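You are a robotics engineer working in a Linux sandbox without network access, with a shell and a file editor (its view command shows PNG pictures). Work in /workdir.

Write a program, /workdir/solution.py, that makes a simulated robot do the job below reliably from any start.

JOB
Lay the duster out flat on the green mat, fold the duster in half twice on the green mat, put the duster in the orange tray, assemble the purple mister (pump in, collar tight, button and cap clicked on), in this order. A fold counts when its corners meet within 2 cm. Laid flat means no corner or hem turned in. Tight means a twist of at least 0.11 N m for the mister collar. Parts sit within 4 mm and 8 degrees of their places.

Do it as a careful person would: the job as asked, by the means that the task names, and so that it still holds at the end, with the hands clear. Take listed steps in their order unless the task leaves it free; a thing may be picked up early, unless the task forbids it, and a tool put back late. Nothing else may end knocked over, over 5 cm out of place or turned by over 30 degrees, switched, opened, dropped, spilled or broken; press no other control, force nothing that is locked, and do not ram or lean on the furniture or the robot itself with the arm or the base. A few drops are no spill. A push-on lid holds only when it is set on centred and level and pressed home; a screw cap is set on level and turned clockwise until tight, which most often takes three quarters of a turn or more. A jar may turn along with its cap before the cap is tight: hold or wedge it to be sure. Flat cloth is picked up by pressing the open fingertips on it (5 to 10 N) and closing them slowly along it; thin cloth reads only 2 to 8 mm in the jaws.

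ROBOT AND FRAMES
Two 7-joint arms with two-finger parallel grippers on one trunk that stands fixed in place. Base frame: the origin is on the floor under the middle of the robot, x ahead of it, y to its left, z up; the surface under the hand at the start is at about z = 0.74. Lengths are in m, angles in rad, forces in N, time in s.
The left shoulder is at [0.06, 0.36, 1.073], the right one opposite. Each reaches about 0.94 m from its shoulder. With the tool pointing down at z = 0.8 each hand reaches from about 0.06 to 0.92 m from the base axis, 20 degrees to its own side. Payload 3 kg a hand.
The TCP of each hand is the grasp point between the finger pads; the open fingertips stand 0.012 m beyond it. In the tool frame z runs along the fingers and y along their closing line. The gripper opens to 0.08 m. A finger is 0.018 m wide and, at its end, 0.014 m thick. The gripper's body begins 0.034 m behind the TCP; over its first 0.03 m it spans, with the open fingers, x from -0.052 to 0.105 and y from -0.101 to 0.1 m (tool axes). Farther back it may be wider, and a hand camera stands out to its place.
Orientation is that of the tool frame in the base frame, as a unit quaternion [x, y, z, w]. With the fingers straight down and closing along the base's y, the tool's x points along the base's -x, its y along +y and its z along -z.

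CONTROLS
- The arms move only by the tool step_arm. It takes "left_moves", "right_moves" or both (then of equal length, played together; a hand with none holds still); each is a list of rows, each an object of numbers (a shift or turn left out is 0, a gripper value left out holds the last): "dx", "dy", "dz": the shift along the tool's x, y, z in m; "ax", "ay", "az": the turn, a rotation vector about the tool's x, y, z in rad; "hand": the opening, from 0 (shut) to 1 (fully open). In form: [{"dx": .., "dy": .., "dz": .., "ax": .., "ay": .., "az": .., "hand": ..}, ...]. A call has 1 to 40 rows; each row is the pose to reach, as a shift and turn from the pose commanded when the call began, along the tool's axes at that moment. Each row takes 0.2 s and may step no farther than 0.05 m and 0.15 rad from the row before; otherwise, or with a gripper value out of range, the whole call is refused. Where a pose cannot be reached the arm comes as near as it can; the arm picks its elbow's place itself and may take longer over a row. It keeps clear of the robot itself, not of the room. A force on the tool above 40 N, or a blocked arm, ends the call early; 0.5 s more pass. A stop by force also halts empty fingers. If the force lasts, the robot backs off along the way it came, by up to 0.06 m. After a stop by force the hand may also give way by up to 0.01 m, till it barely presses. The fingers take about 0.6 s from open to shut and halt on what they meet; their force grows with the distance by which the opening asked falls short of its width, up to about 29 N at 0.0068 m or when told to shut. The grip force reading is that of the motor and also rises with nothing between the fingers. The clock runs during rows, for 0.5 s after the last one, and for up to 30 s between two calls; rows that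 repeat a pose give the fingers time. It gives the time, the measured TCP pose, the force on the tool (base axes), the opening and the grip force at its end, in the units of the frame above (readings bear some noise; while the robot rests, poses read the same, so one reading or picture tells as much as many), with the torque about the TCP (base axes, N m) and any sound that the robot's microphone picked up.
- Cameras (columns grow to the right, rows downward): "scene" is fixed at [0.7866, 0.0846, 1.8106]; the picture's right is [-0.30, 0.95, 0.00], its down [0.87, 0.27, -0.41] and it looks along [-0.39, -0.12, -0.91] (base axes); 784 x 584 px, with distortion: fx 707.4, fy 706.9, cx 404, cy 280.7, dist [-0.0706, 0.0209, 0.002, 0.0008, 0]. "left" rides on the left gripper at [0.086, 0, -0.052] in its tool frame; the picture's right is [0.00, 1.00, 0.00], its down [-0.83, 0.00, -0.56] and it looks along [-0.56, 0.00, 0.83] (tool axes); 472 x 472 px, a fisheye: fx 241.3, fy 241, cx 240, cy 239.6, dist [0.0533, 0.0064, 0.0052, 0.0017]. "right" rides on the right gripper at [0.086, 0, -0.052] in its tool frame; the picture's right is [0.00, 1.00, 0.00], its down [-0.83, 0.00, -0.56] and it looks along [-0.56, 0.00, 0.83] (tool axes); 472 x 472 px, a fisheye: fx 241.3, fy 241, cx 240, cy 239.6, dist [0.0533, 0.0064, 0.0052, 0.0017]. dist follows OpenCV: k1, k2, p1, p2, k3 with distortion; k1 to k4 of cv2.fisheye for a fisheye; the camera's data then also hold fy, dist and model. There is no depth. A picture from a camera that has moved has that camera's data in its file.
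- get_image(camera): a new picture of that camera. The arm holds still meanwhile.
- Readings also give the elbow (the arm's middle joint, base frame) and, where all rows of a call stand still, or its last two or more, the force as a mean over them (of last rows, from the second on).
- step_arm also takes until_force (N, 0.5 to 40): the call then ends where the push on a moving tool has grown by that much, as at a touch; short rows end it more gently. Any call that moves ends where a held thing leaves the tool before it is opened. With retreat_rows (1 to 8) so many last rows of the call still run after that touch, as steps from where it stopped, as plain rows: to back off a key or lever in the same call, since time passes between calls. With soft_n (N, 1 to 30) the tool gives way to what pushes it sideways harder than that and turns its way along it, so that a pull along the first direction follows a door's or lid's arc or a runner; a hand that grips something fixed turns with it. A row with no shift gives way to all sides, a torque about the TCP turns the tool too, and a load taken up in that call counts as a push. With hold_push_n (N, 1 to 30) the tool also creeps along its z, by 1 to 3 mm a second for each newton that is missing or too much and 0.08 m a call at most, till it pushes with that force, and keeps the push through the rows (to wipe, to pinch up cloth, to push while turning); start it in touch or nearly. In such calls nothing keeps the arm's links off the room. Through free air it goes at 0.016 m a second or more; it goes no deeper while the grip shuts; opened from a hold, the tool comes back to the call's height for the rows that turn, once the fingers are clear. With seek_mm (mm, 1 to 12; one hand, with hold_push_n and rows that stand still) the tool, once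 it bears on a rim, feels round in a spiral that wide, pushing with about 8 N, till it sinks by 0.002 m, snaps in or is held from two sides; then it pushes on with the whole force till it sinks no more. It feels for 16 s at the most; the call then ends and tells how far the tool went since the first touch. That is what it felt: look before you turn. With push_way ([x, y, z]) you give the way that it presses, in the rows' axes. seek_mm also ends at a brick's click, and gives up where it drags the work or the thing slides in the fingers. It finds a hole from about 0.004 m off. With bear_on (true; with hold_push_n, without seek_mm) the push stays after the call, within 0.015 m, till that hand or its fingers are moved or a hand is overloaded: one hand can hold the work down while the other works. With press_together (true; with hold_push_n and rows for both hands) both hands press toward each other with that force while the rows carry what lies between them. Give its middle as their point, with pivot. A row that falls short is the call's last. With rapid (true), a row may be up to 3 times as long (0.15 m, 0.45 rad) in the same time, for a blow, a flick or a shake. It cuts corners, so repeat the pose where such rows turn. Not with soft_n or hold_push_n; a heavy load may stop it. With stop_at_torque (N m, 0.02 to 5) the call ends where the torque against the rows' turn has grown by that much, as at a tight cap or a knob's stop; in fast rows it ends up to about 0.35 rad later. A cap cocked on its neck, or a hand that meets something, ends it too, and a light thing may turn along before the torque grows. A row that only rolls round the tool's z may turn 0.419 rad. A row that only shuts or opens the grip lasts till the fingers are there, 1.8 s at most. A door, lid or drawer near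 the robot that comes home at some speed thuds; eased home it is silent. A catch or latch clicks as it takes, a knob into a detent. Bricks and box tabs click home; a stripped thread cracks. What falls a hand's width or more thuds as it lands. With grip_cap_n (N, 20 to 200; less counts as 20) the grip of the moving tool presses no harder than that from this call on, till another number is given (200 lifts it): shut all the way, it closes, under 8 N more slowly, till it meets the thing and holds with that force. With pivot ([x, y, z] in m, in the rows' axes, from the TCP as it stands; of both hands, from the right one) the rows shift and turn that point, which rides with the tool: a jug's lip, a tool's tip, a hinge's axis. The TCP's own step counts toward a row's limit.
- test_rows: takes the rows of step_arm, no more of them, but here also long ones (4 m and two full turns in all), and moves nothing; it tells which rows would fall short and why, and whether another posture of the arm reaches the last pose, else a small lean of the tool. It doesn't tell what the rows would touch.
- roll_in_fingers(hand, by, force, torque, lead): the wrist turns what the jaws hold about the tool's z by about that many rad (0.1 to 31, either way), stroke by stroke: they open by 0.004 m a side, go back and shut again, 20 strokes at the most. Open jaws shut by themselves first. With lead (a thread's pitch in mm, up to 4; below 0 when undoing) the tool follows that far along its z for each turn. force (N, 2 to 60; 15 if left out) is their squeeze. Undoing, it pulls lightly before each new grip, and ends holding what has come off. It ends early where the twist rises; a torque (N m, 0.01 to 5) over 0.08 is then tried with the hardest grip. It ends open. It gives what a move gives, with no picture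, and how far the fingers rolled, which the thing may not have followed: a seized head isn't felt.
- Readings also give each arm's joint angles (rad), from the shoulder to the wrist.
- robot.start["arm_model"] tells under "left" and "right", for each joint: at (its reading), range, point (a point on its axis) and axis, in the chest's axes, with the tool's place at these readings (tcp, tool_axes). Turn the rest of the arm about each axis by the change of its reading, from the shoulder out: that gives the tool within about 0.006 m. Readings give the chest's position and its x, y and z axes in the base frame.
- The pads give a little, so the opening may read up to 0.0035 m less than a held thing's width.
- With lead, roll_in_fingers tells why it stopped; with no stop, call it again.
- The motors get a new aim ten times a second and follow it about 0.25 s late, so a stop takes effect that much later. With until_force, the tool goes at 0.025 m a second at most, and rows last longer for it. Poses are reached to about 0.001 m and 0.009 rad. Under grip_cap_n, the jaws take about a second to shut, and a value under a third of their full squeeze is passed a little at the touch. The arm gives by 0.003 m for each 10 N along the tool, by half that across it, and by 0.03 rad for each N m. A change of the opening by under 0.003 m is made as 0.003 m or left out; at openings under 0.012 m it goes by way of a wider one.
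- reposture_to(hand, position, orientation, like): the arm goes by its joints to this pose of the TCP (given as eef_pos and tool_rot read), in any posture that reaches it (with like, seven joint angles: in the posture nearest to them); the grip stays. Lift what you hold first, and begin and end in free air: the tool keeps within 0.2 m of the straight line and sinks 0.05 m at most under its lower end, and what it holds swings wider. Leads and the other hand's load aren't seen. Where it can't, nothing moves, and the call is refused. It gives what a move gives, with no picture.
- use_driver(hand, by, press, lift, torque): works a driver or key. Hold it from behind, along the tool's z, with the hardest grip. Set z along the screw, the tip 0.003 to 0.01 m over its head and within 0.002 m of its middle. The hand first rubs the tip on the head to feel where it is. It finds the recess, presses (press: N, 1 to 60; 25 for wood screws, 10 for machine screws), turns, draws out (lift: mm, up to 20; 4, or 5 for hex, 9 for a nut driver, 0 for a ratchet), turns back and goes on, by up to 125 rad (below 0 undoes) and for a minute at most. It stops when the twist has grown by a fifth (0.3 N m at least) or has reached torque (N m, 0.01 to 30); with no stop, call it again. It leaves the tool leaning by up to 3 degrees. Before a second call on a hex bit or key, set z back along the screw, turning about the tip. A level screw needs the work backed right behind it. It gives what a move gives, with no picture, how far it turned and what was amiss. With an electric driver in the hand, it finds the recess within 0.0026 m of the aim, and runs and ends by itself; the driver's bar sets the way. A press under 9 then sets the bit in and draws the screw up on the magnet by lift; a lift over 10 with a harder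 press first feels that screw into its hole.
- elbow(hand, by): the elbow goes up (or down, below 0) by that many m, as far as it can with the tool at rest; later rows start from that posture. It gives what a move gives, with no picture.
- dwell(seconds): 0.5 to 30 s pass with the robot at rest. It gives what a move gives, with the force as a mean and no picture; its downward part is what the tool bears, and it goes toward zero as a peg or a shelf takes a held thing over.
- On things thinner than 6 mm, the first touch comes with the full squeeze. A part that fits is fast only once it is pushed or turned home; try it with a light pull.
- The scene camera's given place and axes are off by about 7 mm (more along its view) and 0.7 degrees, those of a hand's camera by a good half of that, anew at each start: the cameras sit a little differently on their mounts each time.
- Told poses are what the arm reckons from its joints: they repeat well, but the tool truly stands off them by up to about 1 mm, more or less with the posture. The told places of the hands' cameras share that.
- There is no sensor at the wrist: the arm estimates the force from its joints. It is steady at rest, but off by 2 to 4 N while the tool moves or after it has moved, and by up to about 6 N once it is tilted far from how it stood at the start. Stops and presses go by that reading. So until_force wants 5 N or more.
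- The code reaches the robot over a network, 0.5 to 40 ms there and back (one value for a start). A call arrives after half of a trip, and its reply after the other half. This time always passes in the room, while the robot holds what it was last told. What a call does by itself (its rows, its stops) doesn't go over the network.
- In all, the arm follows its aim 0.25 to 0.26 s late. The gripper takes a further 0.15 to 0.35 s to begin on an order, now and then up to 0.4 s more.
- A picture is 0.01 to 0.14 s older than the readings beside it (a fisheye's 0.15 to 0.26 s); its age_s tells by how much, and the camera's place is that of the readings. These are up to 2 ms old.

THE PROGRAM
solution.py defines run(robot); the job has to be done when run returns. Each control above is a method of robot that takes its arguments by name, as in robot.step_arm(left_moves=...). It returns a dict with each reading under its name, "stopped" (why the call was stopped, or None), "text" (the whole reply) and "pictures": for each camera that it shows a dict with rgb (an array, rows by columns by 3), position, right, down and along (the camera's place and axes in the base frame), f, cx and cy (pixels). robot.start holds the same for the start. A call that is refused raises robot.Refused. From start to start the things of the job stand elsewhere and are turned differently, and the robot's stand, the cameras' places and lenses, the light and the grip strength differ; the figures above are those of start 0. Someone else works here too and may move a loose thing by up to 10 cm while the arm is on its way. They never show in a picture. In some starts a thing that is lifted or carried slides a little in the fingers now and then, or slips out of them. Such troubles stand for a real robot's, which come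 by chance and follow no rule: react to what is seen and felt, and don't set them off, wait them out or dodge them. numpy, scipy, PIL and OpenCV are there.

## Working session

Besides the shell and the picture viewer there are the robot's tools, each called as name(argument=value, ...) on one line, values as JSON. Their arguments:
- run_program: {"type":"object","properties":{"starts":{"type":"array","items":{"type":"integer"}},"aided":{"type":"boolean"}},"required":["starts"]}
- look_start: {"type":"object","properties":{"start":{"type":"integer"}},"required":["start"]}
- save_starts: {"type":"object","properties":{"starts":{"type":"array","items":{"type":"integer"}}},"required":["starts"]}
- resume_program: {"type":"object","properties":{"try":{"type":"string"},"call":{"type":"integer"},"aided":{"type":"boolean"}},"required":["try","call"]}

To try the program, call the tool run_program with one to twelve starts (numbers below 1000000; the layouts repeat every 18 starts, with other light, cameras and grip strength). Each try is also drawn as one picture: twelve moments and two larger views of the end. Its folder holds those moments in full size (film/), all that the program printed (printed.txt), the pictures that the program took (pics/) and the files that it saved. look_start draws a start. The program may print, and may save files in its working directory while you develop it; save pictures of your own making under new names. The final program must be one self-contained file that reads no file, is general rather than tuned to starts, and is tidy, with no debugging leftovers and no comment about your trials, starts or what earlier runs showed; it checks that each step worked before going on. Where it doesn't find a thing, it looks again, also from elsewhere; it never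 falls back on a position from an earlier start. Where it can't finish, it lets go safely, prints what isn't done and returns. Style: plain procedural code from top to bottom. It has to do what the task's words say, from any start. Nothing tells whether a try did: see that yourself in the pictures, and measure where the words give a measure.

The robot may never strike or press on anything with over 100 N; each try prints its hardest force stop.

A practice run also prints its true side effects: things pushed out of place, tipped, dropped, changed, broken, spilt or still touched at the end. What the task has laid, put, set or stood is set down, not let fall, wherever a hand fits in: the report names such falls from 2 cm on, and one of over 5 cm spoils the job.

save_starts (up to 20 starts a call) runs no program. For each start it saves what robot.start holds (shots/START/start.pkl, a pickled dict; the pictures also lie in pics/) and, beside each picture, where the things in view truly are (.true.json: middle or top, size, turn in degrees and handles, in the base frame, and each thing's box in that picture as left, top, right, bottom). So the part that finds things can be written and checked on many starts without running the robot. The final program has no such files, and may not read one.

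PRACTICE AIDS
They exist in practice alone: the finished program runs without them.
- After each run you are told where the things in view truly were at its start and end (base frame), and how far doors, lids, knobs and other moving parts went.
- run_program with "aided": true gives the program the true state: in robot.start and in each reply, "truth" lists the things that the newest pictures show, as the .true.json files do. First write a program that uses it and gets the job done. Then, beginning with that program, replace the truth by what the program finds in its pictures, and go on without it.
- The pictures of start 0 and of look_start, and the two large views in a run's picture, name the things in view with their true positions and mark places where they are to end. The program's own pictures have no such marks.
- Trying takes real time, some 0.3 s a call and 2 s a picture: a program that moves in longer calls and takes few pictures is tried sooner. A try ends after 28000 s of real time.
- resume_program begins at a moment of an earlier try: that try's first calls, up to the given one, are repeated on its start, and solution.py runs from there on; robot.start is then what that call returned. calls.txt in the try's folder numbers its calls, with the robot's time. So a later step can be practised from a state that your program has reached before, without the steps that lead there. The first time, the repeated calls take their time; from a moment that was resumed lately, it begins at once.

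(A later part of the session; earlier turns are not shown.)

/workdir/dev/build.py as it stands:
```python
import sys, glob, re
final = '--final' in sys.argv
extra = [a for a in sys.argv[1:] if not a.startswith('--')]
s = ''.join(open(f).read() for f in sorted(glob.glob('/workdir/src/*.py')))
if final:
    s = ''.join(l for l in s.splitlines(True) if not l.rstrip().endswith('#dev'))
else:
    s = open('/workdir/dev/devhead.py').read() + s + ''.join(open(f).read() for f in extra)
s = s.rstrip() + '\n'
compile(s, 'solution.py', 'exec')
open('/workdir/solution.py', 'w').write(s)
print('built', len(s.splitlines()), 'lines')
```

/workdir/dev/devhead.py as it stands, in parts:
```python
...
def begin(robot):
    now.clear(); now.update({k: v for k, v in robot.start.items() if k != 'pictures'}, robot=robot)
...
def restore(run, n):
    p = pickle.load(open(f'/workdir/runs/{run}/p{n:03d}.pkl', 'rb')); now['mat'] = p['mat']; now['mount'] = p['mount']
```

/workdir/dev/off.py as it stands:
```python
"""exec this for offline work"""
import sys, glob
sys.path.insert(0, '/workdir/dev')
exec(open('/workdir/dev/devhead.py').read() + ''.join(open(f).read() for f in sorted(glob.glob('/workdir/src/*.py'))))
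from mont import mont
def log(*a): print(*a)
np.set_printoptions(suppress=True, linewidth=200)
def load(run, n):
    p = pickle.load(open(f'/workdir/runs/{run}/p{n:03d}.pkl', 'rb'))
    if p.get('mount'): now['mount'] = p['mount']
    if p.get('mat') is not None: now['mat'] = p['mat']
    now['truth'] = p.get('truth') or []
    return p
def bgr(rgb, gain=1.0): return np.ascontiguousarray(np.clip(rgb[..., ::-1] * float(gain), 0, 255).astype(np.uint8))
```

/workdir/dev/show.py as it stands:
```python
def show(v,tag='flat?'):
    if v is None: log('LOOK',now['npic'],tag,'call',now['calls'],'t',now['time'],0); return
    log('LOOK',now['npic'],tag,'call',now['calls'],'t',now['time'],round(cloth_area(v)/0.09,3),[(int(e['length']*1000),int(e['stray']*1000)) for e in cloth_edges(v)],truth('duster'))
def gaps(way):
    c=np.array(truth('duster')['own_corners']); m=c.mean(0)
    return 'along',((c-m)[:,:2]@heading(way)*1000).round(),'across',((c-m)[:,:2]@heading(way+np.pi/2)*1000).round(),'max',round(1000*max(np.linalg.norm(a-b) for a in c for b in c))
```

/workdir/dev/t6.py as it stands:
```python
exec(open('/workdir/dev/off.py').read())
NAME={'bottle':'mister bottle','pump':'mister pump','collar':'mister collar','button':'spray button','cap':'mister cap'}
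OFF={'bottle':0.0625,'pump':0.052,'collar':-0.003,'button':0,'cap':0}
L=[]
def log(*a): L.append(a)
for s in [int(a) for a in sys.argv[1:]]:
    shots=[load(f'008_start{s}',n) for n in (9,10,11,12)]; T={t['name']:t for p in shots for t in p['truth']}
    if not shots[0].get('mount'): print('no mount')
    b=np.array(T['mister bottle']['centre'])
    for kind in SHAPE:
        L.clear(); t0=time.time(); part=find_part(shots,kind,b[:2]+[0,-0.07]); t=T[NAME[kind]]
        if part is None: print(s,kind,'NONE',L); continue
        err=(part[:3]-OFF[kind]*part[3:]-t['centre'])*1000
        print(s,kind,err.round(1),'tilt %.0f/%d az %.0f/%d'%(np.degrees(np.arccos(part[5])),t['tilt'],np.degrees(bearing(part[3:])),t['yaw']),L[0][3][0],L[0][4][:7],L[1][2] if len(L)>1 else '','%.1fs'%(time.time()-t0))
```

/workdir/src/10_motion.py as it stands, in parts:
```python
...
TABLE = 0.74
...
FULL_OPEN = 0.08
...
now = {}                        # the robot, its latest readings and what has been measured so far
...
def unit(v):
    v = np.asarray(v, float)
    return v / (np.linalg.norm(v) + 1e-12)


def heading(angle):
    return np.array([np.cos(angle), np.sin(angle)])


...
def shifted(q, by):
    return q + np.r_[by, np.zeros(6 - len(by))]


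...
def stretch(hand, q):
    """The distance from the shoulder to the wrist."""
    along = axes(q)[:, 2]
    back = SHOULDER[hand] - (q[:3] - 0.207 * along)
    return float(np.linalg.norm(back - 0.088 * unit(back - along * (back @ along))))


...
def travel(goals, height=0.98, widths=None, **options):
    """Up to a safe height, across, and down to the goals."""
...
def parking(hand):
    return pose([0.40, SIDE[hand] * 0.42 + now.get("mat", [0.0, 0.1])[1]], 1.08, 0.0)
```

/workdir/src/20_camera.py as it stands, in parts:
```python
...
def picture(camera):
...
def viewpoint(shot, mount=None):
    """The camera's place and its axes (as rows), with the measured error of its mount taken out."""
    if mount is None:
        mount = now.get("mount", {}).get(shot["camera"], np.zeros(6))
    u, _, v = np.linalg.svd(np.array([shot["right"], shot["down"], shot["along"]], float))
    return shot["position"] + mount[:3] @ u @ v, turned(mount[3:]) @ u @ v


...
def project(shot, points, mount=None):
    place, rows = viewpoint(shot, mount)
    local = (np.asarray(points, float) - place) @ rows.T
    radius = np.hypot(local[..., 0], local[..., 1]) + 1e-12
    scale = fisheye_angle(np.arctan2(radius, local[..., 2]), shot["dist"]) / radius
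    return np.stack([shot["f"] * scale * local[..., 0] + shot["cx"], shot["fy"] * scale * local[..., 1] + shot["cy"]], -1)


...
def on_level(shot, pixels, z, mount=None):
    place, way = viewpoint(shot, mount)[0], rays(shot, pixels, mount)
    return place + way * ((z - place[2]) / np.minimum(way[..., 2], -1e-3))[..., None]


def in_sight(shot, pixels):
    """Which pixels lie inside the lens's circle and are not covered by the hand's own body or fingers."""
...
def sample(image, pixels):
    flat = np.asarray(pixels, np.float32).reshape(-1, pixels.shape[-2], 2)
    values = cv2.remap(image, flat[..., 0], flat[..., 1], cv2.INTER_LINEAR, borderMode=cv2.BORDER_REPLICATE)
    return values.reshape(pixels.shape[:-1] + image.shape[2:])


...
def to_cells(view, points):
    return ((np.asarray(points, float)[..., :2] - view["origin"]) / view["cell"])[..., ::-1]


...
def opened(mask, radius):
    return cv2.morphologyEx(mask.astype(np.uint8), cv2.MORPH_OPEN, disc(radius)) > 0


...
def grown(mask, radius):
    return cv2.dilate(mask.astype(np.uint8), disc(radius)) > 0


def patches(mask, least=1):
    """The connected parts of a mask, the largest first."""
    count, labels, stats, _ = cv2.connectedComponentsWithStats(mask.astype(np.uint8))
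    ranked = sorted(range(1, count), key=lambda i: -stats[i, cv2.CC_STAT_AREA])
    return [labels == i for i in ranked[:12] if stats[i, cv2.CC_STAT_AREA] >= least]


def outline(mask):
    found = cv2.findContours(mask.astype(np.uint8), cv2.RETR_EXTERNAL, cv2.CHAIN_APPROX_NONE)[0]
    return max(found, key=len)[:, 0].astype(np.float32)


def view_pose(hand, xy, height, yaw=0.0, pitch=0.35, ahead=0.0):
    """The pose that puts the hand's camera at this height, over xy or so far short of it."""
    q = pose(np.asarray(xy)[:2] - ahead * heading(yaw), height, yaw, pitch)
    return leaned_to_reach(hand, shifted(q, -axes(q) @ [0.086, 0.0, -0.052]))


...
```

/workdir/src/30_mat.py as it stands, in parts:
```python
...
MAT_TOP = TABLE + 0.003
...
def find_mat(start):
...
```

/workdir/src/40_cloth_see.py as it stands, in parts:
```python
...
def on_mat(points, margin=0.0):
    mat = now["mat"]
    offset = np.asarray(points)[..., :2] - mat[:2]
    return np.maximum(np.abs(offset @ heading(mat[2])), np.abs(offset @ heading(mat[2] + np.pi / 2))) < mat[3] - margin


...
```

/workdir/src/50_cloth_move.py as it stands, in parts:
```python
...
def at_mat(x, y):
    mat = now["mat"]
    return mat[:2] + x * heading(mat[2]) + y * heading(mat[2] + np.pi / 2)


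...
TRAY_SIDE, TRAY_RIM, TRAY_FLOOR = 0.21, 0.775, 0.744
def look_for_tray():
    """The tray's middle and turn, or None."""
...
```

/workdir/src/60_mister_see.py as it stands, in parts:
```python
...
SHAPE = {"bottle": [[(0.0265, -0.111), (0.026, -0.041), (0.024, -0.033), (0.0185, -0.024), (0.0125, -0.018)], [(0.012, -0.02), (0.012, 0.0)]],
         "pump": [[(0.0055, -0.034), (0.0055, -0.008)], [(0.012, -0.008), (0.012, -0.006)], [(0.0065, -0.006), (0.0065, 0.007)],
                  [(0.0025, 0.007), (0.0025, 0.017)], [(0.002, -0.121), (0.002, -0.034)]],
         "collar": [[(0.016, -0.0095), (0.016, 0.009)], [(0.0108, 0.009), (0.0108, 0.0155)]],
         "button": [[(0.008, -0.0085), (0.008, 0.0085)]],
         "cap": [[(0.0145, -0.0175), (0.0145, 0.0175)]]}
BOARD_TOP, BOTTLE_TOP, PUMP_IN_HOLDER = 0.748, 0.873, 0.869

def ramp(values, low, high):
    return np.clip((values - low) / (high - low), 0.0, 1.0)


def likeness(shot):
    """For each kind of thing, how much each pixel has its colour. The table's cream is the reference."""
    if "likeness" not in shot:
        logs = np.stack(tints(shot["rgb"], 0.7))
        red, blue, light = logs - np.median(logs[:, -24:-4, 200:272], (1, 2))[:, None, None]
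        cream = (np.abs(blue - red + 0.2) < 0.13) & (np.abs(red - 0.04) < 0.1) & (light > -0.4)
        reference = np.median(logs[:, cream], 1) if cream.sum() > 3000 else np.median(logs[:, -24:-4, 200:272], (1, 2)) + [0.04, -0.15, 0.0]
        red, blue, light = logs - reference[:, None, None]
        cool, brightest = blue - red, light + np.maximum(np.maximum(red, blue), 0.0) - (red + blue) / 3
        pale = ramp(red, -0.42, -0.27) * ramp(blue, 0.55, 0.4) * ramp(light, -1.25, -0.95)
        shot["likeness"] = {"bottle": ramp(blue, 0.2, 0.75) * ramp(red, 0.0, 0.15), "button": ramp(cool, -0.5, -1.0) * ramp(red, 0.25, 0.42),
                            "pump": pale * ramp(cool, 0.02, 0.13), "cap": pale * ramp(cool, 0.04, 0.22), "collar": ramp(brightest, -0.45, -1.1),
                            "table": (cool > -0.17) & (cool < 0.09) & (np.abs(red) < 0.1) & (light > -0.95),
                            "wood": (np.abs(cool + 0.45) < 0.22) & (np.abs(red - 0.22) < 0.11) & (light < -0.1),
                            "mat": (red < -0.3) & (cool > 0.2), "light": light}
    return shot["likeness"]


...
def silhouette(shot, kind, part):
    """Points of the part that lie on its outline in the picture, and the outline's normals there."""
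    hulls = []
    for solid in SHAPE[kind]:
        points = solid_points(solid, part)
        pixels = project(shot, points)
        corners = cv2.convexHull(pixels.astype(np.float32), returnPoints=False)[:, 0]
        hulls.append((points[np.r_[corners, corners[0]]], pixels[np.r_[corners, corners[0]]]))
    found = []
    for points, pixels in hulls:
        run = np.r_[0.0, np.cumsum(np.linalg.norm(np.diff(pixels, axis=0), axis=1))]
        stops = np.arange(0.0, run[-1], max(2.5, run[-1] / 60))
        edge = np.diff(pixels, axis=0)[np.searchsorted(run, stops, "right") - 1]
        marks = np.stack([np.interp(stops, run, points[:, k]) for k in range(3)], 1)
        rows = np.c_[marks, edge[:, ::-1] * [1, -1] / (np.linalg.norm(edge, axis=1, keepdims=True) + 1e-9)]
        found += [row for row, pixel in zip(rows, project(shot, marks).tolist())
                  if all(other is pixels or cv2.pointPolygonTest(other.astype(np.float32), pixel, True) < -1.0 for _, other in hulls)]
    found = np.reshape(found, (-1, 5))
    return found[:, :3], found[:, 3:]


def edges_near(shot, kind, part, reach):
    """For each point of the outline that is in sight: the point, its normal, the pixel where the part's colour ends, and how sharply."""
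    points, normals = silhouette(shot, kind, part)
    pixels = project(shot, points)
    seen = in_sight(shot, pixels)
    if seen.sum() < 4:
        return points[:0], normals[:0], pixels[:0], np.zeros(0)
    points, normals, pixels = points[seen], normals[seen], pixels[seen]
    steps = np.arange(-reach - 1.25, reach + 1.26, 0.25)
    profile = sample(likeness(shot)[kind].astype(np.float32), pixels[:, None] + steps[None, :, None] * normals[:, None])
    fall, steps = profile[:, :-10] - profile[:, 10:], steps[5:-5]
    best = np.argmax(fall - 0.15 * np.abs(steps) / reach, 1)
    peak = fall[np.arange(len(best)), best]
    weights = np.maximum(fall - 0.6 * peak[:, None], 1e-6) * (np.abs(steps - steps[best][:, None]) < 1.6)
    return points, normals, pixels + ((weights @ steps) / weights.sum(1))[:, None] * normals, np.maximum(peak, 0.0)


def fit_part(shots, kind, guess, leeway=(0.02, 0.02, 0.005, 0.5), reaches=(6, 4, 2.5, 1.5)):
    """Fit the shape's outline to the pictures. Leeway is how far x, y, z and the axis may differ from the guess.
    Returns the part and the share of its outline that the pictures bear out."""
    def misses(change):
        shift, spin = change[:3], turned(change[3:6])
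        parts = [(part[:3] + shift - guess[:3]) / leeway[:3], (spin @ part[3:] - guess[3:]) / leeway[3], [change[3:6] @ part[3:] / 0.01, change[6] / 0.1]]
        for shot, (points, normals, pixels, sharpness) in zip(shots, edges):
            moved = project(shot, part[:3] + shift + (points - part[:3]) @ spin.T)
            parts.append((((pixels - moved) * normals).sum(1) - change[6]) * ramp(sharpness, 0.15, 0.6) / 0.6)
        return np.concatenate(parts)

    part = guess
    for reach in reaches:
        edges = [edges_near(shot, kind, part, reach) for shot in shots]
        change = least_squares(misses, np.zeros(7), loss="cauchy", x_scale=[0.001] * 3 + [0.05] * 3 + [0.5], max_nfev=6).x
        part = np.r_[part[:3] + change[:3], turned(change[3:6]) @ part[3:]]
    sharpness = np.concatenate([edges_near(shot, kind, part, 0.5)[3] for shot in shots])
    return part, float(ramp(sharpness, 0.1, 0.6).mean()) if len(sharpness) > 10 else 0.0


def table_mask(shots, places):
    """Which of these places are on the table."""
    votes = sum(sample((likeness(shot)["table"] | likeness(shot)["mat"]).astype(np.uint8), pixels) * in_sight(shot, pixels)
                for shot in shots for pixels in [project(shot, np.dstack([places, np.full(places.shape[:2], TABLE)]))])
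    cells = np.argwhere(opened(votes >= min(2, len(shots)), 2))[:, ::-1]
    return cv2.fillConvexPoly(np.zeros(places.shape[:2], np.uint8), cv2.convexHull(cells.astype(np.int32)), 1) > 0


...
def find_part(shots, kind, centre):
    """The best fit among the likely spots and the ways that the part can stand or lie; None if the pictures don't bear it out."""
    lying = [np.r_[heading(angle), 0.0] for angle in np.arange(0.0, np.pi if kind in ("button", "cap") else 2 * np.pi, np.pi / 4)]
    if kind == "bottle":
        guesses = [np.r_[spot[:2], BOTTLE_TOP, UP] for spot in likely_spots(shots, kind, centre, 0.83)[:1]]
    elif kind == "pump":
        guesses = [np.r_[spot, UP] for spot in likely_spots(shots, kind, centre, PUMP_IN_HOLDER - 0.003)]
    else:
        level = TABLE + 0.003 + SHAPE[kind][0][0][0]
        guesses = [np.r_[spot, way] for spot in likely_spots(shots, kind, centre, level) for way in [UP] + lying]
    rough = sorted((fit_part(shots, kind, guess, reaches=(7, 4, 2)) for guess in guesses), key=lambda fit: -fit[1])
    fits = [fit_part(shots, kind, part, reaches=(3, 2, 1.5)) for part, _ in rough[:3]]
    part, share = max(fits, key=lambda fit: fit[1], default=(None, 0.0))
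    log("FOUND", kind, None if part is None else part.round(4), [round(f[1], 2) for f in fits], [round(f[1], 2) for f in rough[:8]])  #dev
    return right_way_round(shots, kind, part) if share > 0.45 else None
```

```bash
cd /workdir; python3 - <<'E'
s=open('src/60_mister_see.py').read()
s=s.replace('stops = np.arange(0.0, run[-1], max(2.5, run[-1] / 60))','stops = np.linspace(0.0, run[-1], int(np.clip(run[-1] / 2.5, 8, 60)), endpoint=False)')
s=s.replace('ramp(cool, -0.5, -1.0) * ramp(red, 0.25, 0.42),','ramp(cool, -0.5, -1.0) * ramp(red, 0.25, 0.42) * ramp(blue, -0.1, -0.3),')
s=s.replace('''BOARD_TOP, BOTTLE_TOP''','''SHAPE["pump head"] = SHAPE["pump"][:-1]
BOARD_TOP, BOTTLE_TOP''')
s=s.replace('likeness(shot)[kind].astype','likeness(shot)[kind.split()[0]].astype')
s=s.replace('elif kind == "pump":','elif kind == "pump head":')
s=s.replace('edges_near(shot, kind, part, 0.5)[3]','edges_near(shot, kind, part, 0.75)[3]')
s=s.replace('(light > -0.95),\n                            "wood"','(light > -1.3),\n                            "wood"')
s+='''

def survey(centre):
    """Pictures of the board and what lies round it, from five sides."""
    shots = []
    for offset, yaw in (((-0.12, 0.09), -0.65), ((-0.03, -0.01), 0.0), ((-0.1, -0.11), 0.8), ((0.09, -0.13), 2.2), ((0.12, 0.03), 3.3)):
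        q = view_pose("right", centre + offset, 0.99, yaw, -0.1 if abs(offset[0]) > 0.05 else 0.4)
        while stretch("right", q) < 0.27:
            q = shifted(q, [0.01, 0.005])
        travel({"right": q}, q[2], {"right": FULL_OPEN}, rest=1)
        shots.append(picture("right"))
    return shots


def map_surroundings(shots, centre):
    """The floor's height, and the height of what may stand on it: all that no picture can look through onto table, mat or board."""
    line = np.arange(-0.33, 0.33, 0.003)
    places = np.stack(np.meshgrid(centre[0] + line, centre[1] + line, indexing="ij"), -1)
    ground = {"origin": places[0, 0], "cell": 0.003}

    def seen_as(name, shot, z):
        pixels = project(shot, np.dstack([places, np.full(places.shape[:2], z)]))
        return (sample(shot[name].astype(np.uint8), pixels) > 0) & in_sight(shot, pixels)

    shots = [dict(shot, **likeness(shot)) for shot in shots]
    table, board = table_mask(shots, places), np.zeros(places.shape[:2], np.uint8)
    for patch in patches(opened(sum(seen_as("wood", shot, BOARD_TOP) for shot in shots) >= 2, 4))[:1]:
        cv2.fillConvexPoly(board, np.round(cv2.boxPoints(cv2.minAreaRect(outline(patch)))).astype(np.int32), 1)
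    floor = np.where(grown(board, 1), BOARD_TOP, np.where(on_mat(places, -0.002), MAT_TOP, TABLE))
    for shot in shots:
        pixels = np.stack(np.meshgrid(*map(np.arange, shot["rgb"].shape[1::-1])), -1)
        cells = to_cells(ground, on_level(shot, pixels, TABLE + 0.004))
        beyond = sample(grown(~table, 1).astype(np.uint8), cells) > 0
        shot["bare"] = shot["table"] | shot["mat"] | beyond | (shot["wood"] & (sample(grown(board, 2).astype(np.uint8), cells) > 0))
    top = np.zeros(floor.shape)
    for z in np.arange(0.755, 0.82, 0.003):
        top[sum(seen_as("bare", shot, z) for shot in shots) == 0] = z
    top = ndimage.grey_opening(top, 2)
    if "tray" in now:
        offset = places - now["tray"][0]
        out = np.maximum(*(np.abs(offset @ heading(now["tray"][1] + turn)) for turn in (0.0, np.pi / 2))) - TRAY_SIDE / 2
        top = np.where(out < 0.003, TRAY_RIM + 0.001, top)
    for middle, radius, height in ((now["bottle"][:2], 0.035, 0.764), (now["bottle"][:2], 0.028, 0.85), (now["bottle"][:2], 0.018, 0.91),
                                   (now["bottle"][:2] + now.get("holder", 0.0), 0.0155, 0.834)):
        top = np.where(np.linalg.norm(places - middle, axis=-1) < radius, np.maximum(top, height), top)
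    return dict(ground, floor=floor, top=top, places=places)
'''
open('src/60_mister_see.py','w').write(s)
E
cat > dev/m5.py <<'E'
def run(robot):
    begin(robot)
    find_mat(robot.start)
    travel({'left': parking('left')})
    now['tray']=look_for_tray()
    log('TRAY',now['tray'],'CALL',now['calls'],'pic',now['npic'])
    survey(at_mat(-0.125,-0.331))
    log('CALL',now['calls'],'pic',now['npic'])
E
cat dev/show.py dev/m5.py > dev/x.py; python3 dev/build.py dev/x.py; sed -i "s/'pump':'mister pump'/'pump head':'mister pump'/; s/'pump':0.052/'pump head':0.052/; s/for kind in SHAPE:/for kind in NAME:/" dev/t6.py; python3 dev/t6.py 2 4 11 13 15 | cut -c1-200
```

```text
built 1260 lines
2 bottle [-0.  1. -0.] tilt 0/0 az -6/-90 0.7 [0.68]  0.2s
2 pump head [-2.2 -2.9 -1.4] tilt 3/2 az 71/-90 0.78 [0.79, 0.28, 0.13, 0.12]  0.4s
2 collar [-0.1  3.9 -2.3] tilt 6/21 az 5/-159 0.65 [0.65, 0.62, 0.59, 0.56, 0.55, 0.53, 0.53]  1.8s
2 button [-1.2  2.5  1.1] tilt 3/0 az 143/92 0.74 [0.74, 0.56, 0.53, 0.53, 0.42, 0.32, 0.31] [ 0.05 34.66  0.    0.  ] 1.0s
2 cap [0.2 1.4 1.1] tilt 93/90 az 117/116 0.95 [0.95, 0.95, 0.82, 0.39, 0.31, 0.31, 0.3] [0.   0.   0.39 7.42] 1.0s
4 bottle [0.4 0.1 2. ] tilt 0/0 az -50/-90 0.72 [0.7]  0.2s
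4 pump head [ 1.7 -1.8 -0.9] tilt 3/2 az 173/-90 0.7 [0.69, 0.22, 0.13, 0.13]  0.4s
4 collar [ 0.7  1.5 -0.2] tilt 23/26 az -92/-137 0.82 [0.82, 0.75, 0.75, 0.68, 0.66, 0.65, 0.62]  1.9s
4 button [0.5 0.7 0.7] tilt 2/0 az 136/-134 1.0 [1.0, 0.93, 0.91, 0.89, 0.88, 0.47, 0.42] [-0.07 39.62  0.    0.  ] 1.0s
4 cap [-0.2  0.1  1.1] tilt 88/90 az 178/-37 0.91 [0.91, 0.89, 0.6, 0.46, 0.38, 0.35, 0.34] [0.   0.   0.18 2.5 ] 1.0s
11 bottle [0.7 0.6 0.9] tilt 0/0 az -44/-90 0.75 [0.74]  0.2s
11 pump head [ 2.7  0.7 -1.6] tilt 4/2 az -155/-90 0.66 [0.67, 0.23, 0.13, 0.12]  0.4s
11 collar [-0.2  0.5 -0.3] tilt 7/0 az 42/13 0.71 [0.7, 0.69, 0.64, 0.62, 0.61, 0.6, 0.57]  1.8s
11 button [0.6 1.5 0.8] tilt 2/0 az -70/-174 0.86 [0.86, 0.61, 0.58, 0.57, 0.56, 0.42, 0.41] [-0.   32.22  0.    0.  ] 0.9s
11 cap [0.7 1.1 1.3] tilt 176/180 az 3/-98 0.72 [0.73, 0.44, 0.42, 0.39, 0.36, 0.33, 0.32] [ 1.17 29.92  0.    0.  ] 1.0s
13 bottle [-0.1 -0.5  1.6] tilt 0/0 az -7/-90 0.74 [0.74]  0.2s
13 pump head [-1.3 -2.6 -0.6] tilt 1/2 az 105/-90 0.76 [0.75, 0.22, 0.18, 0.14]  0.4s
13 collar [-0.3  0.3  0.4] tilt 6/0 az -175/-127 0.9 [0.9, 0.85, 0.83, 0.82, 0.81, 0.8, 0.79]  1.9s
13 button [-1.7 -1.3 -0.3] tilt 91/90 az 1/91 0.93 [0.93, 0.91, 0.91, 0.91, 0.69, 0.41, 0.41] [0.   0.   0.39 5.28] 0.9s
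13 cap [-1.6  0.6  2.4] tilt 93/90 az 68/67 0.67 [0.67, 0.67, 0.48, 0.42, 0.36, 0.35, 0.35] [0.03 2.73 0.   0.  ] 1.0s
15 bottle [0.1 0.6 1.9] tilt 0/0 az 54/-90 0.71 [0.71]  0.2s
15 pump head [ 2.9  1.  -1.1] tilt 5/2 az -154/-90 0.74 [0.75, 0.2, 0.13, 0.12]  0.4s
15 collar [ 0.8  3.4 -5.6] tilt 116/0 az 94/165 0.85 [0.85, 0.84, 0.82, 0.79, 0.73, 0.7, 0.68]  1.8s
15 button [ 0.5  0.2 -2.1] tilt 20/90 az 28/91 0.61 [0.62, 0.61, 0.61, 0.6, 0.44, 0.44, 0.44] [-0.1  23.28  0.    0.  ] 1.0s
15 cap [-0.5  1.2 -0.7] tilt 87/90 az 169/-100 0.85 [0.85, 0.85, 0.58, 0.33, 0.32, 0.31, 0.28] [0.21 1.45 0.   0.  ] 1.0s
```

run_program(starts=[2,6,11,14,15], aided=true)

```text
start 2: the program ran to its end; ended at 57 s after 53 calls; force stops 0; side effects: none; picture: runs/041_start2/film.png
truly, at the start (base frame, m): duster middle [0.567, 0.147, 0.767], its own corners [[0.52, 0.11, 0.744], [0.502, 0.176, 0.754], [0.664, 0.186, 0.744], [0.619, 0.108, 0.744]], 21% lying open; green mat top [0.575, 0.118, 0.743], turned 90.0 degrees; duster tray top [0.727, -0.222, 0.744], turned -92.0 degrees; mister pump middle [0.509, -0.285, 0.817], turned -90.0 degrees; mister collar middle [0.417, -0.316, 0.757], turned -159.0 degrees; spray button middle [0.37, -0.204, 0.748], turned 92.0 degrees; mister cap middle [0.373, -0.128, 0.754], turned 116.0 degrees; salt pot middle [0.505, -0.375, 0.767], turned 90.0 degrees; turmeric pot middle [0.425, -0.375, 0.767], turned 90.0 degrees; coriander pot middle [0.585, -0.375, 0.767], turned 90.0 degrees; mister bottle middle [0.49, -0.138, 0.81], turned -90.0 degrees; blue tape gun middle [0.568, 0.384, 0.769], turned 0.0 degrees; pepper pot middle [0.505, -0.457, 0.767], turned 90.0 degrees; cardamom pot middle [0.425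, -0.457, 0.767], turned 90.0 degrees; chilli pot middle [0.585, -0.457, 0.767], turned 90.0 degrees; mister board middle [0.475, -0.2, 0.786], turned -90.0 degrees
truly, at the end (base frame, m): duster middle [0.567, 0.147, 0.767], its own corners [[0.52, 0.11, 0.744], [0.502, 0.176, 0.754], [0.664, 0.186, 0.744], [0.619, 0.108, 0.744]], 21% lying open; green mat top [0.575, 0.118, 0.743], turned 90.0 degrees; duster tray top [0.727, -0.222, 0.744], turned -92.0 degrees; mister pump middle [0.509, -0.285, 0.817], turned -90.0 degrees; mister collar middle [0.417, -0.316, 0.757], turned -159.0 degrees; spray button middle [0.37, -0.204, 0.748], turned 92.0 degrees; mister cap middle [0.373, -0.128, 0.754], turned 116.0 degrees; mister bottle middle [0.49, -0.138, 0.81], turned -90.0 degrees; mister board middle [0.475, -0.2, 0.786], turned -90.0 degrees; salt pot middle [0.505, -0.375, 0.767], turned 90.0 degrees; turmeric pot middle [0.425, -0.375, 0.767], turned 90.0 degrees; coriander pot middle [0.585, -0.375, 0.767], turned 90.0 degrees; cumin pot middle [0.665, -0.375, 0.767], turned 90.0 degrees; pepper pot middle [0.505, -0.457, 0.767], turned 90.0 degrees; orange tray middle [0.727, -0.222, 0.757], turned -92.0 degrees; cardamom pot middle [0.425, -0.457, 0.767], turned 90.0 degrees
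truly, parts that move: brown carton back bottom flap turns from 90 (shut) to 0 (open) degrees: 0 at the start, 0 to 0 on the way, 0 at the end; brown carton right bottom flap turns from 90 (shut) to 0 (open) degrees: -0 at the start, -0 to -0 on the way, -0 at the end; brown carton back wall turns from 90 (shut) to 0 (open) degrees: 178 at the start, 178 to 178 on the way, 178 at the end; brown carton right wall turns from 90 (shut) to 0 (open) degrees: 2 at the start, 2 to 2 on the way, 2 at the end; brown carton front bottom flap turns from 90 (shut) to 0 (open) degrees: 0 at the start, 0 to 0 on the way, 0 at the end; brown carton left bottom flap turns from 90 (shut) to 0 (open) degrees: 0 at the start, 0 to 0 on the way, 0 at the end; brown carton back top flap turns from 90 (shut) to 0 (open) degrees: 0 at the start, 0 to 0 on the way, 0 at the end

start 6: the program ran to its end; ended at 56 s after 53 calls; force stops 0; side effects: none; picture: runs/041_start6/film.png
truly, at the start (base frame, m): duster middle [0.496, 0.126, 0.764], its own corners [[0.473, 0.079, 0.744], [0.434, 0.136, 0.754], [0.575, 0.151, 0.744], [0.564, 0.084, 0.745]], 19% lying open; green mat top [0.475, 0.068, 0.743], turned 90.0 degrees; duster tray top [0.623, -0.262, 0.744], turned -93.0 degrees; mister pump middle [0.409, -0.335, 0.817], turned -90.0 degrees; mister collar middle [0.35, -0.326, 0.76], turned -174.0 degrees; spray button middle [0.4, -0.274, 0.756], turned 136.0 degrees; mister cap middle [0.334, -0.216, 0.762], turned 87.0 degrees; coriander pot middle [0.485, -0.425, 0.767], turned 90.0 degrees; cumin pot middle [0.565, -0.425, 0.767], turned 90.0 degrees; salt pot middle [0.405, -0.425, 0.767], turned 90.0 degrees; spice spoon middle [0.636, -0.43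, 0.779], turned -90.0 degrees; chilli pot middle [0.485, -0.507, 0.767], turned 90.0 degrees; pepper pot middle [0.405, -0.507, 0.767], turned 90.0 degrees; spice spoon middle [0.636, -0.5, 0.779], turned -90.0 degrees; turmeric pot middle [0.325, -0.425, 0.767], turned 90.0 degrees; mister bottle middle [0.39, -0.188, 0.81], turned -90.0 degrees
truly, at the end (base frame, m): duster middle [0.496, 0.126, 0.764], its own corners [[0.473, 0.079, 0.744], [0.434, 0.136, 0.754], [0.575, 0.151, 0.744], [0.564, 0.084, 0.745]], 19% lying open; green mat top [0.475, 0.068, 0.743], turned 90.0 degrees; duster tray top [0.623, -0.262, 0.744], turned -93.0 degrees; mister pump middle [0.409, -0.335, 0.817], turned -90.0 degrees; mister collar middle [0.35, -0.326, 0.76], turned -174.0 degrees; spray button middle [0.4, -0.274, 0.756], turned 136.0 degrees; mister cap middle [0.334, -0.216, 0.762], turned 87.0 degrees; mister bottle middle [0.39, -0.188, 0.81], turned -90.0 degrees; mister board middle [0.375, -0.25, 0.786], turned -90.0 degrees; salt pot middle [0.405, -0.425, 0.767], turned 90.0 degrees; turmeric pot middle [0.325, -0.425, 0.767], turned 90.0 degrees; coriander pot middle [0.485, -0.425, 0.767], turned 90.0 degrees; cumin pot middle [0.565, -0.425, 0.767], turned 90.0 degrees; orange tray middle [0.623, -0.262, 0.757], turned -93.0 degrees; pepper pot middle [0.405, -0.507, 0.767], turned 90.0 degrees; cardamom pot middle [0.325, -0.507, 0.767], turned 90.0 degrees
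truly, parts that move: brown carton back wall turns from 90 (shut) to 0 (open) degrees: 178 at the start, 178 to 178 on the way, 178 at the end; brown carton back bottom flap turns from 90 (shut) to 0 (open) degrees: 0 at the start, 0 to 0 on the way, 0 at the end; brown carton right wall turns from 90 (shut) to 0 (open) degrees: 2 at the start, 2 to 2 on the way, 2 at the end; brown carton right bottom flap turns from 90 (shut) to 0 (open) degrees: -0 at the start, -0 to -0 on the way, -0 at the end; brown carton back top flap turns from 90 (shut) to 0 (open) degrees: 0 at the start, 0 to 0 on the way, 0 at the end; brown carton right top flap turns from 90 (shut) to 0 (open) degrees: -0 at the start, -0 to -0 on the way, -0 at the end

start 11: the program ran to its end; ended at 59 s after 53 calls; force stops 0; side effects: none; picture: runs/041_start11/film.png
truly, at the start (base frame, m): duster middle [0.647, 0.026, 0.759], its own corners [[0.61, -0.032, 0.744], [0.566, 0.022, 0.771], [0.719, 0.072, 0.744], [0.733, -0.04, 0.748]], 26% lying open; green mat top [0.625, 0.068, 0.743], turned 90.0 degrees; duster tray top [0.736, -0.254, 0.744], turned -91.0 degrees; mister pump middle [0.559, -0.335, 0.817], turned -90.0 degrees; mister collar middle [0.589, -0.248, 0.76], turned 13.0 degrees; spray button middle [0.418, -0.172, 0.748], turned -174.0 degrees; mister cap middle [0.508, -0.373, 0.757], turned -98.0 degrees; turmeric pot middle [0.475, -0.425, 0.767], turned 90.0 degrees; mister bottle middle [0.54, -0.188, 0.81], turned -90.0 degrees; salt pot middle [0.555, -0.425, 0.767], turned 90.0 degrees; mister board middle [0.525, -0.25, 0.786], turned -90.0 degrees; cardamom pot middle [0.475, -0.507, 0.767], turned 90.0 degrees; coriander pot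 middle [0.635, -0.425, 0.767], turned 90.0 degrees; pepper pot middle [0.555, -0.507, 0.767], turned 90.0 degrees; chilli pot middle [0.635, -0.507, 0.767], turned 90.0 degrees; cumin pot middle [0.715, -0.425, 0.767], turned 90.0 degrees
truly, at the end (base frame, m): duster middle [0.647, 0.026, 0.759], its own corners [[0.61, -0.032, 0.744], [0.566, 0.022, 0.771], [0.719, 0.072, 0.744], [0.733, -0.04, 0.748]], 26% lying open; green mat top [0.625, 0.068, 0.743], turned 90.0 degrees; duster tray top [0.736, -0.254, 0.744], turned -91.0 degrees; mister pump middle [0.559, -0.335, 0.817], turned -90.0 degrees; mister collar middle [0.589, -0.248, 0.76], turned 13.0 degrees; spray button middle [0.418, -0.172, 0.748], turned -174.0 degrees; mister cap middle [0.508, -0.373, 0.757], turned -98.0 degrees; mister bottle middle [0.54, -0.188, 0.81], turned -90.0 degrees; mister board middle [0.525, -0.25, 0.786], turned -90.0 degrees; salt pot middle [0.555, -0.425, 0.767], turned 90.0 degrees; turmeric pot middle [0.475, -0.425, 0.767], turned 90.0 degrees; coriander pot middle [0.635, -0.425, 0.767], turned 90.0 degrees; orange tray middle [0.736, -0.254, 0.757], turned -91.0 degrees; cumin pot middle [0.715, -0.425, 0.767], turned 90.0 degrees; pepper pot middle [0.555, -0.507, 0.767], turned 90.0 degrees; cardamom pot middle [0.475, -0.507, 0.767], turned 90.0 degrees
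truly, parts that move: brown carton back bottom flap turns from 90 (shut) to 0 (open) degrees: 0 at the start, 0 to 0 on the way, 0 at the end; brown carton right bottom flap turns from 90 (shut) to 0 (open) degrees: -0 at the start, -0 to -0 on the way, -0 at the end; brown carton back wall turns from 90 (shut) to 0 (open) degrees: 178 at the start, 178 to 178 on the way, 178 at the end; brown carton right wall turns from 90 (shut) to 0 (open) degrees: 2 at the start, 2 to 2 on the way, 2 at the end; brown carton front bottom flap turns from 90 (shut) to 0 (open) degrees: 0 at the start, 0 to 0 on the way, 0 at the end; brown carton left bottom flap turns from 90 (shut) to 0 (open) degrees: 0 at the start, 0 to 0 on the way, 0 at the end; brown carton back top flap turns from 90 (shut) to 0 (open) degrees: 0 at the start, 0 to 0 on the way, 0 at the end

start 14: the program ran to its end; ended at 59 s after 53 calls; force stops 0; side effects: none; picture: runs/041_start14/film.png
truly, at the start (base frame, m): duster middle [0.725, 0.136, 0.764], its own corners [[0.666, 0.111, 0.747], [0.678, 0.19, 0.758], [0.837, 0.152, 0.744], [0.772, 0.101, 0.745]], 22% lying open; green mat top [0.675, 0.118, 0.743], turned 90.0 degrees; duster tray top [0.789, -0.217, 0.744], turned -90.0 degrees; mister pump middle [0.609, -0.285, 0.817], turned -90.0 degrees; mister collar middle [0.458, -0.26, 0.752], turned -27.0 degrees; spray button middle [0.569, -0.3, 0.756], turned -96.0 degrees; mister cap middle [0.53, -0.181, 0.762], turned -118.0 degrees; turmeric pot middle [0.525, -0.375, 0.767], turned 90.0 degrees; mister bottle middle [0.59, -0.138, 0.81], turned -90.0 degrees; salt pot middle [0.605, -0.375, 0.767], turned 90.0 degrees; mister board middle [0.575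, -0.2, 0.786], turned -90.0 degrees; cardamom pot middle [0.525, -0.457, 0.767], turned 90.0 degrees; coriander pot middle [0.685, -0.375, 0.767], turned 90.0 degrees; pepper pot middle [0.605, -0.457, 0.767], turned 90.0 degrees; blue tape gun middle [0.669, 0.383, 0.769], turned 0.0 degrees; chilli pot middle [0.685, -0.457, 0.767], turned 90.0 degrees
truly, at the end (base frame, m): duster middle [0.725, 0.136, 0.764], its own corners [[0.666, 0.111, 0.747], [0.678, 0.19, 0.758], [0.837, 0.152, 0.744], [0.772, 0.101, 0.745]], 22% lying open; green mat top [0.675, 0.118, 0.743], turned 90.0 degrees; duster tray top [0.789, -0.217, 0.744], turned -90.0 degrees; mister pump middle [0.609, -0.285, 0.817], turned -90.0 degrees; mister collar middle [0.458, -0.26, 0.752], turned -27.0 degrees; spray button middle [0.569, -0.3, 0.756], turned -96.0 degrees; mister cap middle [0.53, -0.181, 0.762], turned -118.0 degrees; mister bottle middle [0.59, -0.138, 0.81], turned -90.0 degrees; mister board middle [0.575, -0.2, 0.786], turned -90.0 degrees; salt pot middle [0.605, -0.375, 0.767], turned 90.0 degrees; turmeric pot middle [0.525, -0.375, 0.767], turned 90.0 degrees; coriander pot middle [0.685, -0.375, 0.767], turned 90.0 degrees; orange tray middle [0.789, -0.217, 0.757], turned -90.0 degrees; cumin pot middle [0.765, -0.375, 0.767], turned 90.0 degrees; pepper pot middle [0.605, -0.457, 0.767], turned 90.0 degrees; cardamom pot middle [0.525, -0.457, 0.767], turned 90.0 degrees
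truly, parts that move: brown carton back bottom flap turns from 90 (shut) to 0 (open) degrees: 0 at the start, 0 to 0 on the way, 0 at the end; brown carton right bottom flap turns from 90 (shut) to 0 (open) degrees: -0 at the start, -0 to -0 on the way, -0 at the end; brown carton back wall turns from 90 (shut) to 0 (open) degrees: 178 at the start, 178 to 178 on the way, 178 at the end; brown carton right wall turns from 90 (shut) to 0 (open) degrees: 2 at the start, 2 to 2 on the way, 2 at the end; brown carton front bottom flap turns from 90 (shut) to 0 (open) degrees: 0 at the start, 0 to 0 on the way, 0 at the end; brown carton left bottom flap turns from 90 (shut) to 0 (open) degrees: 0 at the start, 0 to 0 on the way, 0 at the end

start 15: the program ran to its end; ended at 56 s after 53 calls; force stops 0; side effects: none; picture: runs/041_start15/film.png
truly, at the start (base frame, m): duster middle [0.579, -0.021, 0.759], its own corners [[0.546, -0.074, 0.744], [0.495, -0.019, 0.761], [0.651, 0.032, 0.744], [0.644, -0.108, 0.744]], 25% lying open; green mat top [0.575, 0.018, 0.743], turned 90.0 degrees; duster tray top [0.685, -0.3, 0.744], turned -90.0 degrees; mister pump middle [0.509, -0.385, 0.817], turned -90.0 degrees; mister collar middle [0.417, -0.22, 0.76], turned 165.0 degrees; spray button middle [0.57, -0.351, 0.748], turned 91.0 degrees; mister cap middle [0.388, -0.427, 0.755], turned -100.0 degrees; turmeric pot middle [0.425, -0.475, 0.767], turned 90.0 degrees; blue tape gun middle [0.569, 0.283, 0.769], turned 0.0 degrees; salt pot middle [0.505, -0.475, 0.767], turned 90.0 degrees; cardamom pot middle [0.425, -0.557, 0.767], turned 90.0 degrees; pepper pot middle [0.505, -0.557, 0.767], turned 90.0 degrees; mister bottle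 middle [0.49, -0.238, 0.81], turned -90.0 degrees; coriander pot middle [0.585, -0.475, 0.767], turned 90.0 degrees; mister board middle [0.475, -0.3, 0.786], turned -90.0 degrees; chilli pot middle [0.585, -0.557, 0.767], turned 90.0 degrees
truly, at the end (base frame, m): duster middle [0.579, -0.021, 0.759], its own corners [[0.546, -0.074, 0.744], [0.495, -0.019, 0.761], [0.651, 0.032, 0.744], [0.644, -0.108, 0.744]], 25% lying open; green mat top [0.575, 0.018, 0.743], turned 90.0 degrees; duster tray top [0.685, -0.3, 0.744], turned -90.0 degrees; mister pump middle [0.509, -0.385, 0.817], turned -90.0 degrees; mister collar middle [0.417, -0.22, 0.76], turned 165.0 degrees; spray button middle [0.57, -0.351, 0.748], turned 91.0 degrees; mister cap middle [0.388, -0.427, 0.755], turned -100.0 degrees; mister bottle middle [0.49, -0.238, 0.81], turned -90.0 degrees; mister board middle [0.475, -0.3, 0.786], turned -90.0 degrees; salt pot middle [0.505, -0.475, 0.767], turned 90.0 degrees; turmeric pot middle [0.425, -0.475, 0.767], turned 90.0 degrees; coriander pot middle [0.585, -0.475, 0.767], turned 90.0 degrees; orange tray middle [0.685, -0.3, 0.757], turned -90.0 degrees; cumin pot middle [0.665, -0.475, 0.767], turned 90.0 degrees; pepper pot middle [0.505, -0.557, 0.767], turned 90.0 degrees; cardamom pot middle [0.425, -0.557, 0.767], turned 90.0 degrees
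truly, parts that move: brown carton back bottom flap turns from 90 (shut) to 0 (open) degrees: 0 at the start, 0 to 0 on the way, 0 at the end; brown carton right bottom flap turns from 90 (shut) to 0 (open) degrees: -0 at the start, -0 to -0 on the way, -0 at the end; brown carton back wall turns from 90 (shut) to 0 (open) degrees: 178 at the start, 178 to 178 on the way, 178 at the end; brown carton right wall turns from 90 (shut) to 0 (open) degrees: 2 at the start, 2 to 2 on the way, 2 at the end; brown carton front bottom flap turns from 90 (shut) to 0 (open) degrees: 0 at the start, 0 to 0 on the way, 0 at the end; brown carton left bottom flap turns from 90 (shut) to 0 (open) degrees: 0 at the start, 0 to 0 on the way, 0 at the end; brown carton back top flap turns from 90 (shut) to 0 (open) degrees: 0 at the start, 0 to 0 on the way, 0 at the end
```

```bash
cd /workdir
python3 - <<'E'
s=open('src/60_mister_see.py').read()
s=s.replace('''SHAPE["pump head"] = SHAPE["pump"][:-1]
''','''SHAPE["pump head"] = SHAPE["pump"][:-1]
SHAPE["hole"] = [[(0.007, 0.0155)]]
''')
s=s.replace('''"collar": ramp(brightest, -0.45, -1.1),
''','''"collar": ramp(brightest, -0.45, -1.1),
                            "hole": ramp(light, -1.45, -2.3),
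''')
s=s.replace('''        for shot, (points, normals, pixels, sharpness) in zip(shots, edges):
''','''        for (shot, _), (points, normals, pixels, sharpness) in zip(outlines, edges):
''')
s=s.replace('''    part = guess
    for reach in reaches:
        edges = [edges_near(shot, kind, part, reach) for shot in shots]
''','''    part = guess
    outlines = [(shot, kind) for shot in shots]
    outlines += [(shot, "hole") for shot in shots if kind == "collar" and unit(viewpoint(shot)[0] - guess[:3]) @ guess[3:] > 0.35]
    for reach in reaches:
        edges = [edges_near(shot, name, part, reach) for shot, name in outlines]
''')
s=s.replace('''    sharpness = np.concatenate([edges_near(shot, kind, part, 0.75)[3] for shot in shots])
    return part, float(ramp(sharpness, 0.1, 0.6).mean()) if len(sharpness) > 10 else 0.0
''','''    proof = [ramp(edges_near(shot, name, part, 0.75)[3], 0.1, 0.6) for shot, name in outlines]
    return part, float(sum(map(np.sum, proof)) / max(sum(map(len, proof[:len(shots)])), 20))
''')
open('src/60_mister_see.py','w').write(s)
s=open('dev/t6.py').read()
s=s.replace("shots=[load(f'008_start{s}',n) for n in (9,10,11,12)]","shots=[load(f'041_start{s}',n) for n in (10,11,12,13,14)] if s<100 else [load(f'008_start{s-100}',n) for n in (9,10,11,12)]")
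s=s.replace("        print(s,kind,err","        if kind in os.environ.get('K',kind): print(s,kind,err")
open('dev/t6.py','w').write(s)
E
grep -hE "TRAY |CALL|^mat|REFUS|NO POS" runs/041_start*/log.txt | cut -c1-150; python3 dev/t6.py 2 6 11 14 15 | cut -c1-200;  K=collar python3 dev/t6.py 102 104 109 113 115 116 117 | cut -c1-200
```

```text
mat [ 0.6251  0.0681 -0.0045  0.1954] mounts [-0.0006  0.0009 -0.004   0.0072 -0.0009  0.001 ] [ 0.0038 -0.0029 -0.0034  0.0051  0.0111 -0.0121] point
TRAY (array([ 0.73470123, -0.25454326]), -0.022218558821160084) CALL 37 pic 9
CALL 53 pic 14
mat [6.756e-01 1.180e-01 6.000e-04 1.949e-01] mounts [ 0.0008  0.0008  0.0014  0.0123 -0.0051  0.002 ] [-0.0003 -0.0009  0.0032 -0.0011 -0.0043 -0.002
TRAY (array([ 0.78982785, -0.21889725]), 0.0) CALL 37 pic 9
CALL 53 pic 14
mat [ 0.5744  0.0183 -0.0031  0.1943] mounts [-0.0015  0.0022  0.0056  0.0091 -0.0039 -0.0029] [-0.0007 -0.0003 -0.0039  0.0052  0.0017 -0.0042] point
TRAY (array([ 0.68245686, -0.29805527]), 0.0) CALL 37 pic 9
CALL 53 pic 14
mat [ 0.5745  0.1186 -0.0032  0.1944] mounts [-0.0014  0.0011 -0.009  -0.0027 -0.0017  0.0073] [ 0.0055 -0.0011 -0.0027  0.0062 -0.0013 -0.0134] point
TRAY (array([ 0.72577611, -0.22312425]), -0.04164253601205381) CALL 37 pic 9
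CALL 53 pic 14
mat [0.4749 0.068  0.0009 0.1949] mounts [ 0.0024 -0.0005  0.0038  0.004  -0.0006 -0.0032] [-0.0004 -0.0002 -0.003   0.0073  0.0049  0.0056] points [1
TRAY (array([ 0.62291279, -0.26259848]), -0.049958292372606294) CALL 37 pic 9
CALL 53 pic 14
2 bottle [0.3 1.1 2.9] tilt 0/0 az 19/-90 0.61 [0.62]  0.2s
2 pump head [-0.4  2.4 -0.2] tilt 4/2 az -90/-90 0.61 [0.61, 0.26, 0.21, 0.09]  0.5s
2 collar [-0.   1.5 -0.8] tilt 23/21 az -94/-159 1.08 [1.08, 0.66, 0.62, 0.61, 0.59, 0.58, 0.56]  2.7s
2 button [-1.   2.1  0.8] tilt 2/0 az 137/92 0.88 [0.88, 0.56, 0.55, 0.51, 0.5, 0.39, 0.33] [ 0.05 49.55  0.    0.  ] 1.1s
2 cap [-0.1  1.5  1.1] tilt 90/90 az 116/116 0.92 [0.92, 0.92, 0.71, 0.35, 0.34, 0.34, 0.33] [ 0.    0.    0.43 11.28] 1.0s
6 bottle [ 0.  -0.   1.9] tilt 0/0 az -89/-90 0.67 [0.67]  0.2s
6 pump head [ 0.2 -0.8 -0.3] tilt 2/2 az -106/-90 0.64 [0.66, 0.13, 0.11, 0.07]  0.5s
6 collar [ 0.5 -0.2  1.3] tilt 2/0 az -153/-174 1.27 [1.27, 0.75, 0.75, 0.74, 0.73, 0.72, 0.7]  2.6s
6 button [ 0.6 -0.2  1.2] tilt 6/0 az 38/136 0.99 [0.99, 0.85, 0.84, 0.82, 0.82, 0.35, 0.35] [-0.12 60.78  0.    0.  ] 1.1s
6 cap [-0.2 -0.5  2.6] tilt 94/90 az 88/87 0.89 [0.89, 0.87, 0.69, 0.64, 0.33, 0.32, 0.3] [0.06 1.27 0.3  9.22] 1.1s
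11 bottle [0.8 1.4 3.3] tilt 0/0 az 136/-90 0.75 [0.76]  0.2s
11 pump head [-0.4  2.   0. ] tilt 5/2 az -86/-90 0.58 [0.58, 0.28, 0.07, 0.05]  0.5s
11 collar [ 0.8  0.7 -0.8] tilt 4/0 az 33/13 1.12 [1.12, 0.72, 0.67, 0.63, 0.59, 0.58, 0.56]  2.5s
11 button [-0.4  2.6  0. ] tilt 2/0 az -80/-174 0.95 [0.95, 0.63, 0.63, 0.59, 0.58, 0.36, 0.31] [-0.   42.34  0.    0.  ] 1.0s
11 cap [-0.2  0.1  1.1] tilt 179/180 az 34/-98 0.7 [0.71, 0.45, 0.41, 0.33, 0.29, 0.24, 0.23] [ 1.16 49.51  0.    0.  ] 1.1s
14 bottle [ 1.6 -0.2  4.3] tilt 1/0 az 54/-90 0.66 [0.63]  0.2s
14 pump head [1.6 1.1 1.2] tilt 4/2 az -94/-90 0.6 [0.6, 0.15, 0.14, 0.07]  0.5s
14 collar [ 0.2 -0.3  0.2] tilt 3/0 az -85/-27 1.14 [1.14, 0.69, 0.68, 0.67, 0.65, 0.65, 0.64]  2.6s
14 button [1.2 0.1 1.3] tilt 1/0 az 29/-96 0.89 [0.89, 0.73, 0.71, 0.69, 0.66, 0.34, 0.3] [-0.01 54.78  0.    0.  ] 1.1s
14 cap [1.1 0.2 1.1] tilt 92/90 az -118/-118 0.91 [0.91, 0.91, 0.56, 0.34, 0.31, 0.3, 0.24] [ 0.25  1.04 -0.03  5.45] 1.1s
15 bottle [-0.   0.8  2.5] tilt 0/0 az 155/-90 0.66 [0.66]  0.2s
15 pump head [-0.1  1.2 -1. ] tilt 3/2 az -111/-90 0.65 [0.65, 0.23, 0.14, 0.13]  0.5s
15 collar [ 0.6  1.6 -0.6] tilt 1/0 az 110/165 1.09 [1.09, 1.03, 0.73, 0.7, 0.67, 0.65, 0.64]  2.4s
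15 button [ 0.2  0.1 -0.3] tilt 88/90 az -1/91 0.69 [0.69, 0.64, 0.62, 0.58, 0.45, 0.35, 0.3] [0.48 9.38 0.   0.  ] 1.0s
15 cap [-0.7  0.8 -0.4] tilt 91/90 az -10/-100 0.76 [0.76, 0.76, 0.53, 0.31, 0.3, 0.29, 0.27] [0.1  5.31 0.64 0.81] 1.0s
102 collar [-0.6  2.3 -2.4] tilt 24/21 az -92/-159 1.04 [1.03, 0.65, 0.62, 0.56, 0.55, 0.54, 0.54]  2.1s
104 collar [ 0.7  1.2 -0.6] tilt 29/26 az -91/-137 1.16 [1.16, 0.77, 0.75, 0.69, 0.68, 0.65, 0.62]  2.3s
109 collar [ 0.9  2.3 -1.7] tilt 1/0 az -114/136 1.33 [1.32, 0.82, 0.81, 0.81, 0.81, 0.81, 0.8]  2.1s
113 collar [-0.2  0.3  0.1] tilt 3/0 az -174/-127 1.33 [1.33, 0.9, 0.87, 0.85, 0.82, 0.82, 0.79]  2.1s
115 collar [ 0.8  1.3 -1.6] tilt 3/0 az 122/165 1.21 [1.21, 0.84, 0.83, 0.8, 0.73, 0.7, 0.68]  2.1s
116 collar [ 0.5  0.3 -0.3] tilt 3/0 az -165/-74 1.3 [1.3, 0.85, 0.83, 0.81, 0.77, 0.77, 0.74]  2.1s
117 collar [ 0.5 -0.7  1.8] tilt 1/0 az 143/137 1.26 [1.26, 0.85, 0.83, 0.81, 0.78, 0.76, 0.7]  2.0s
```

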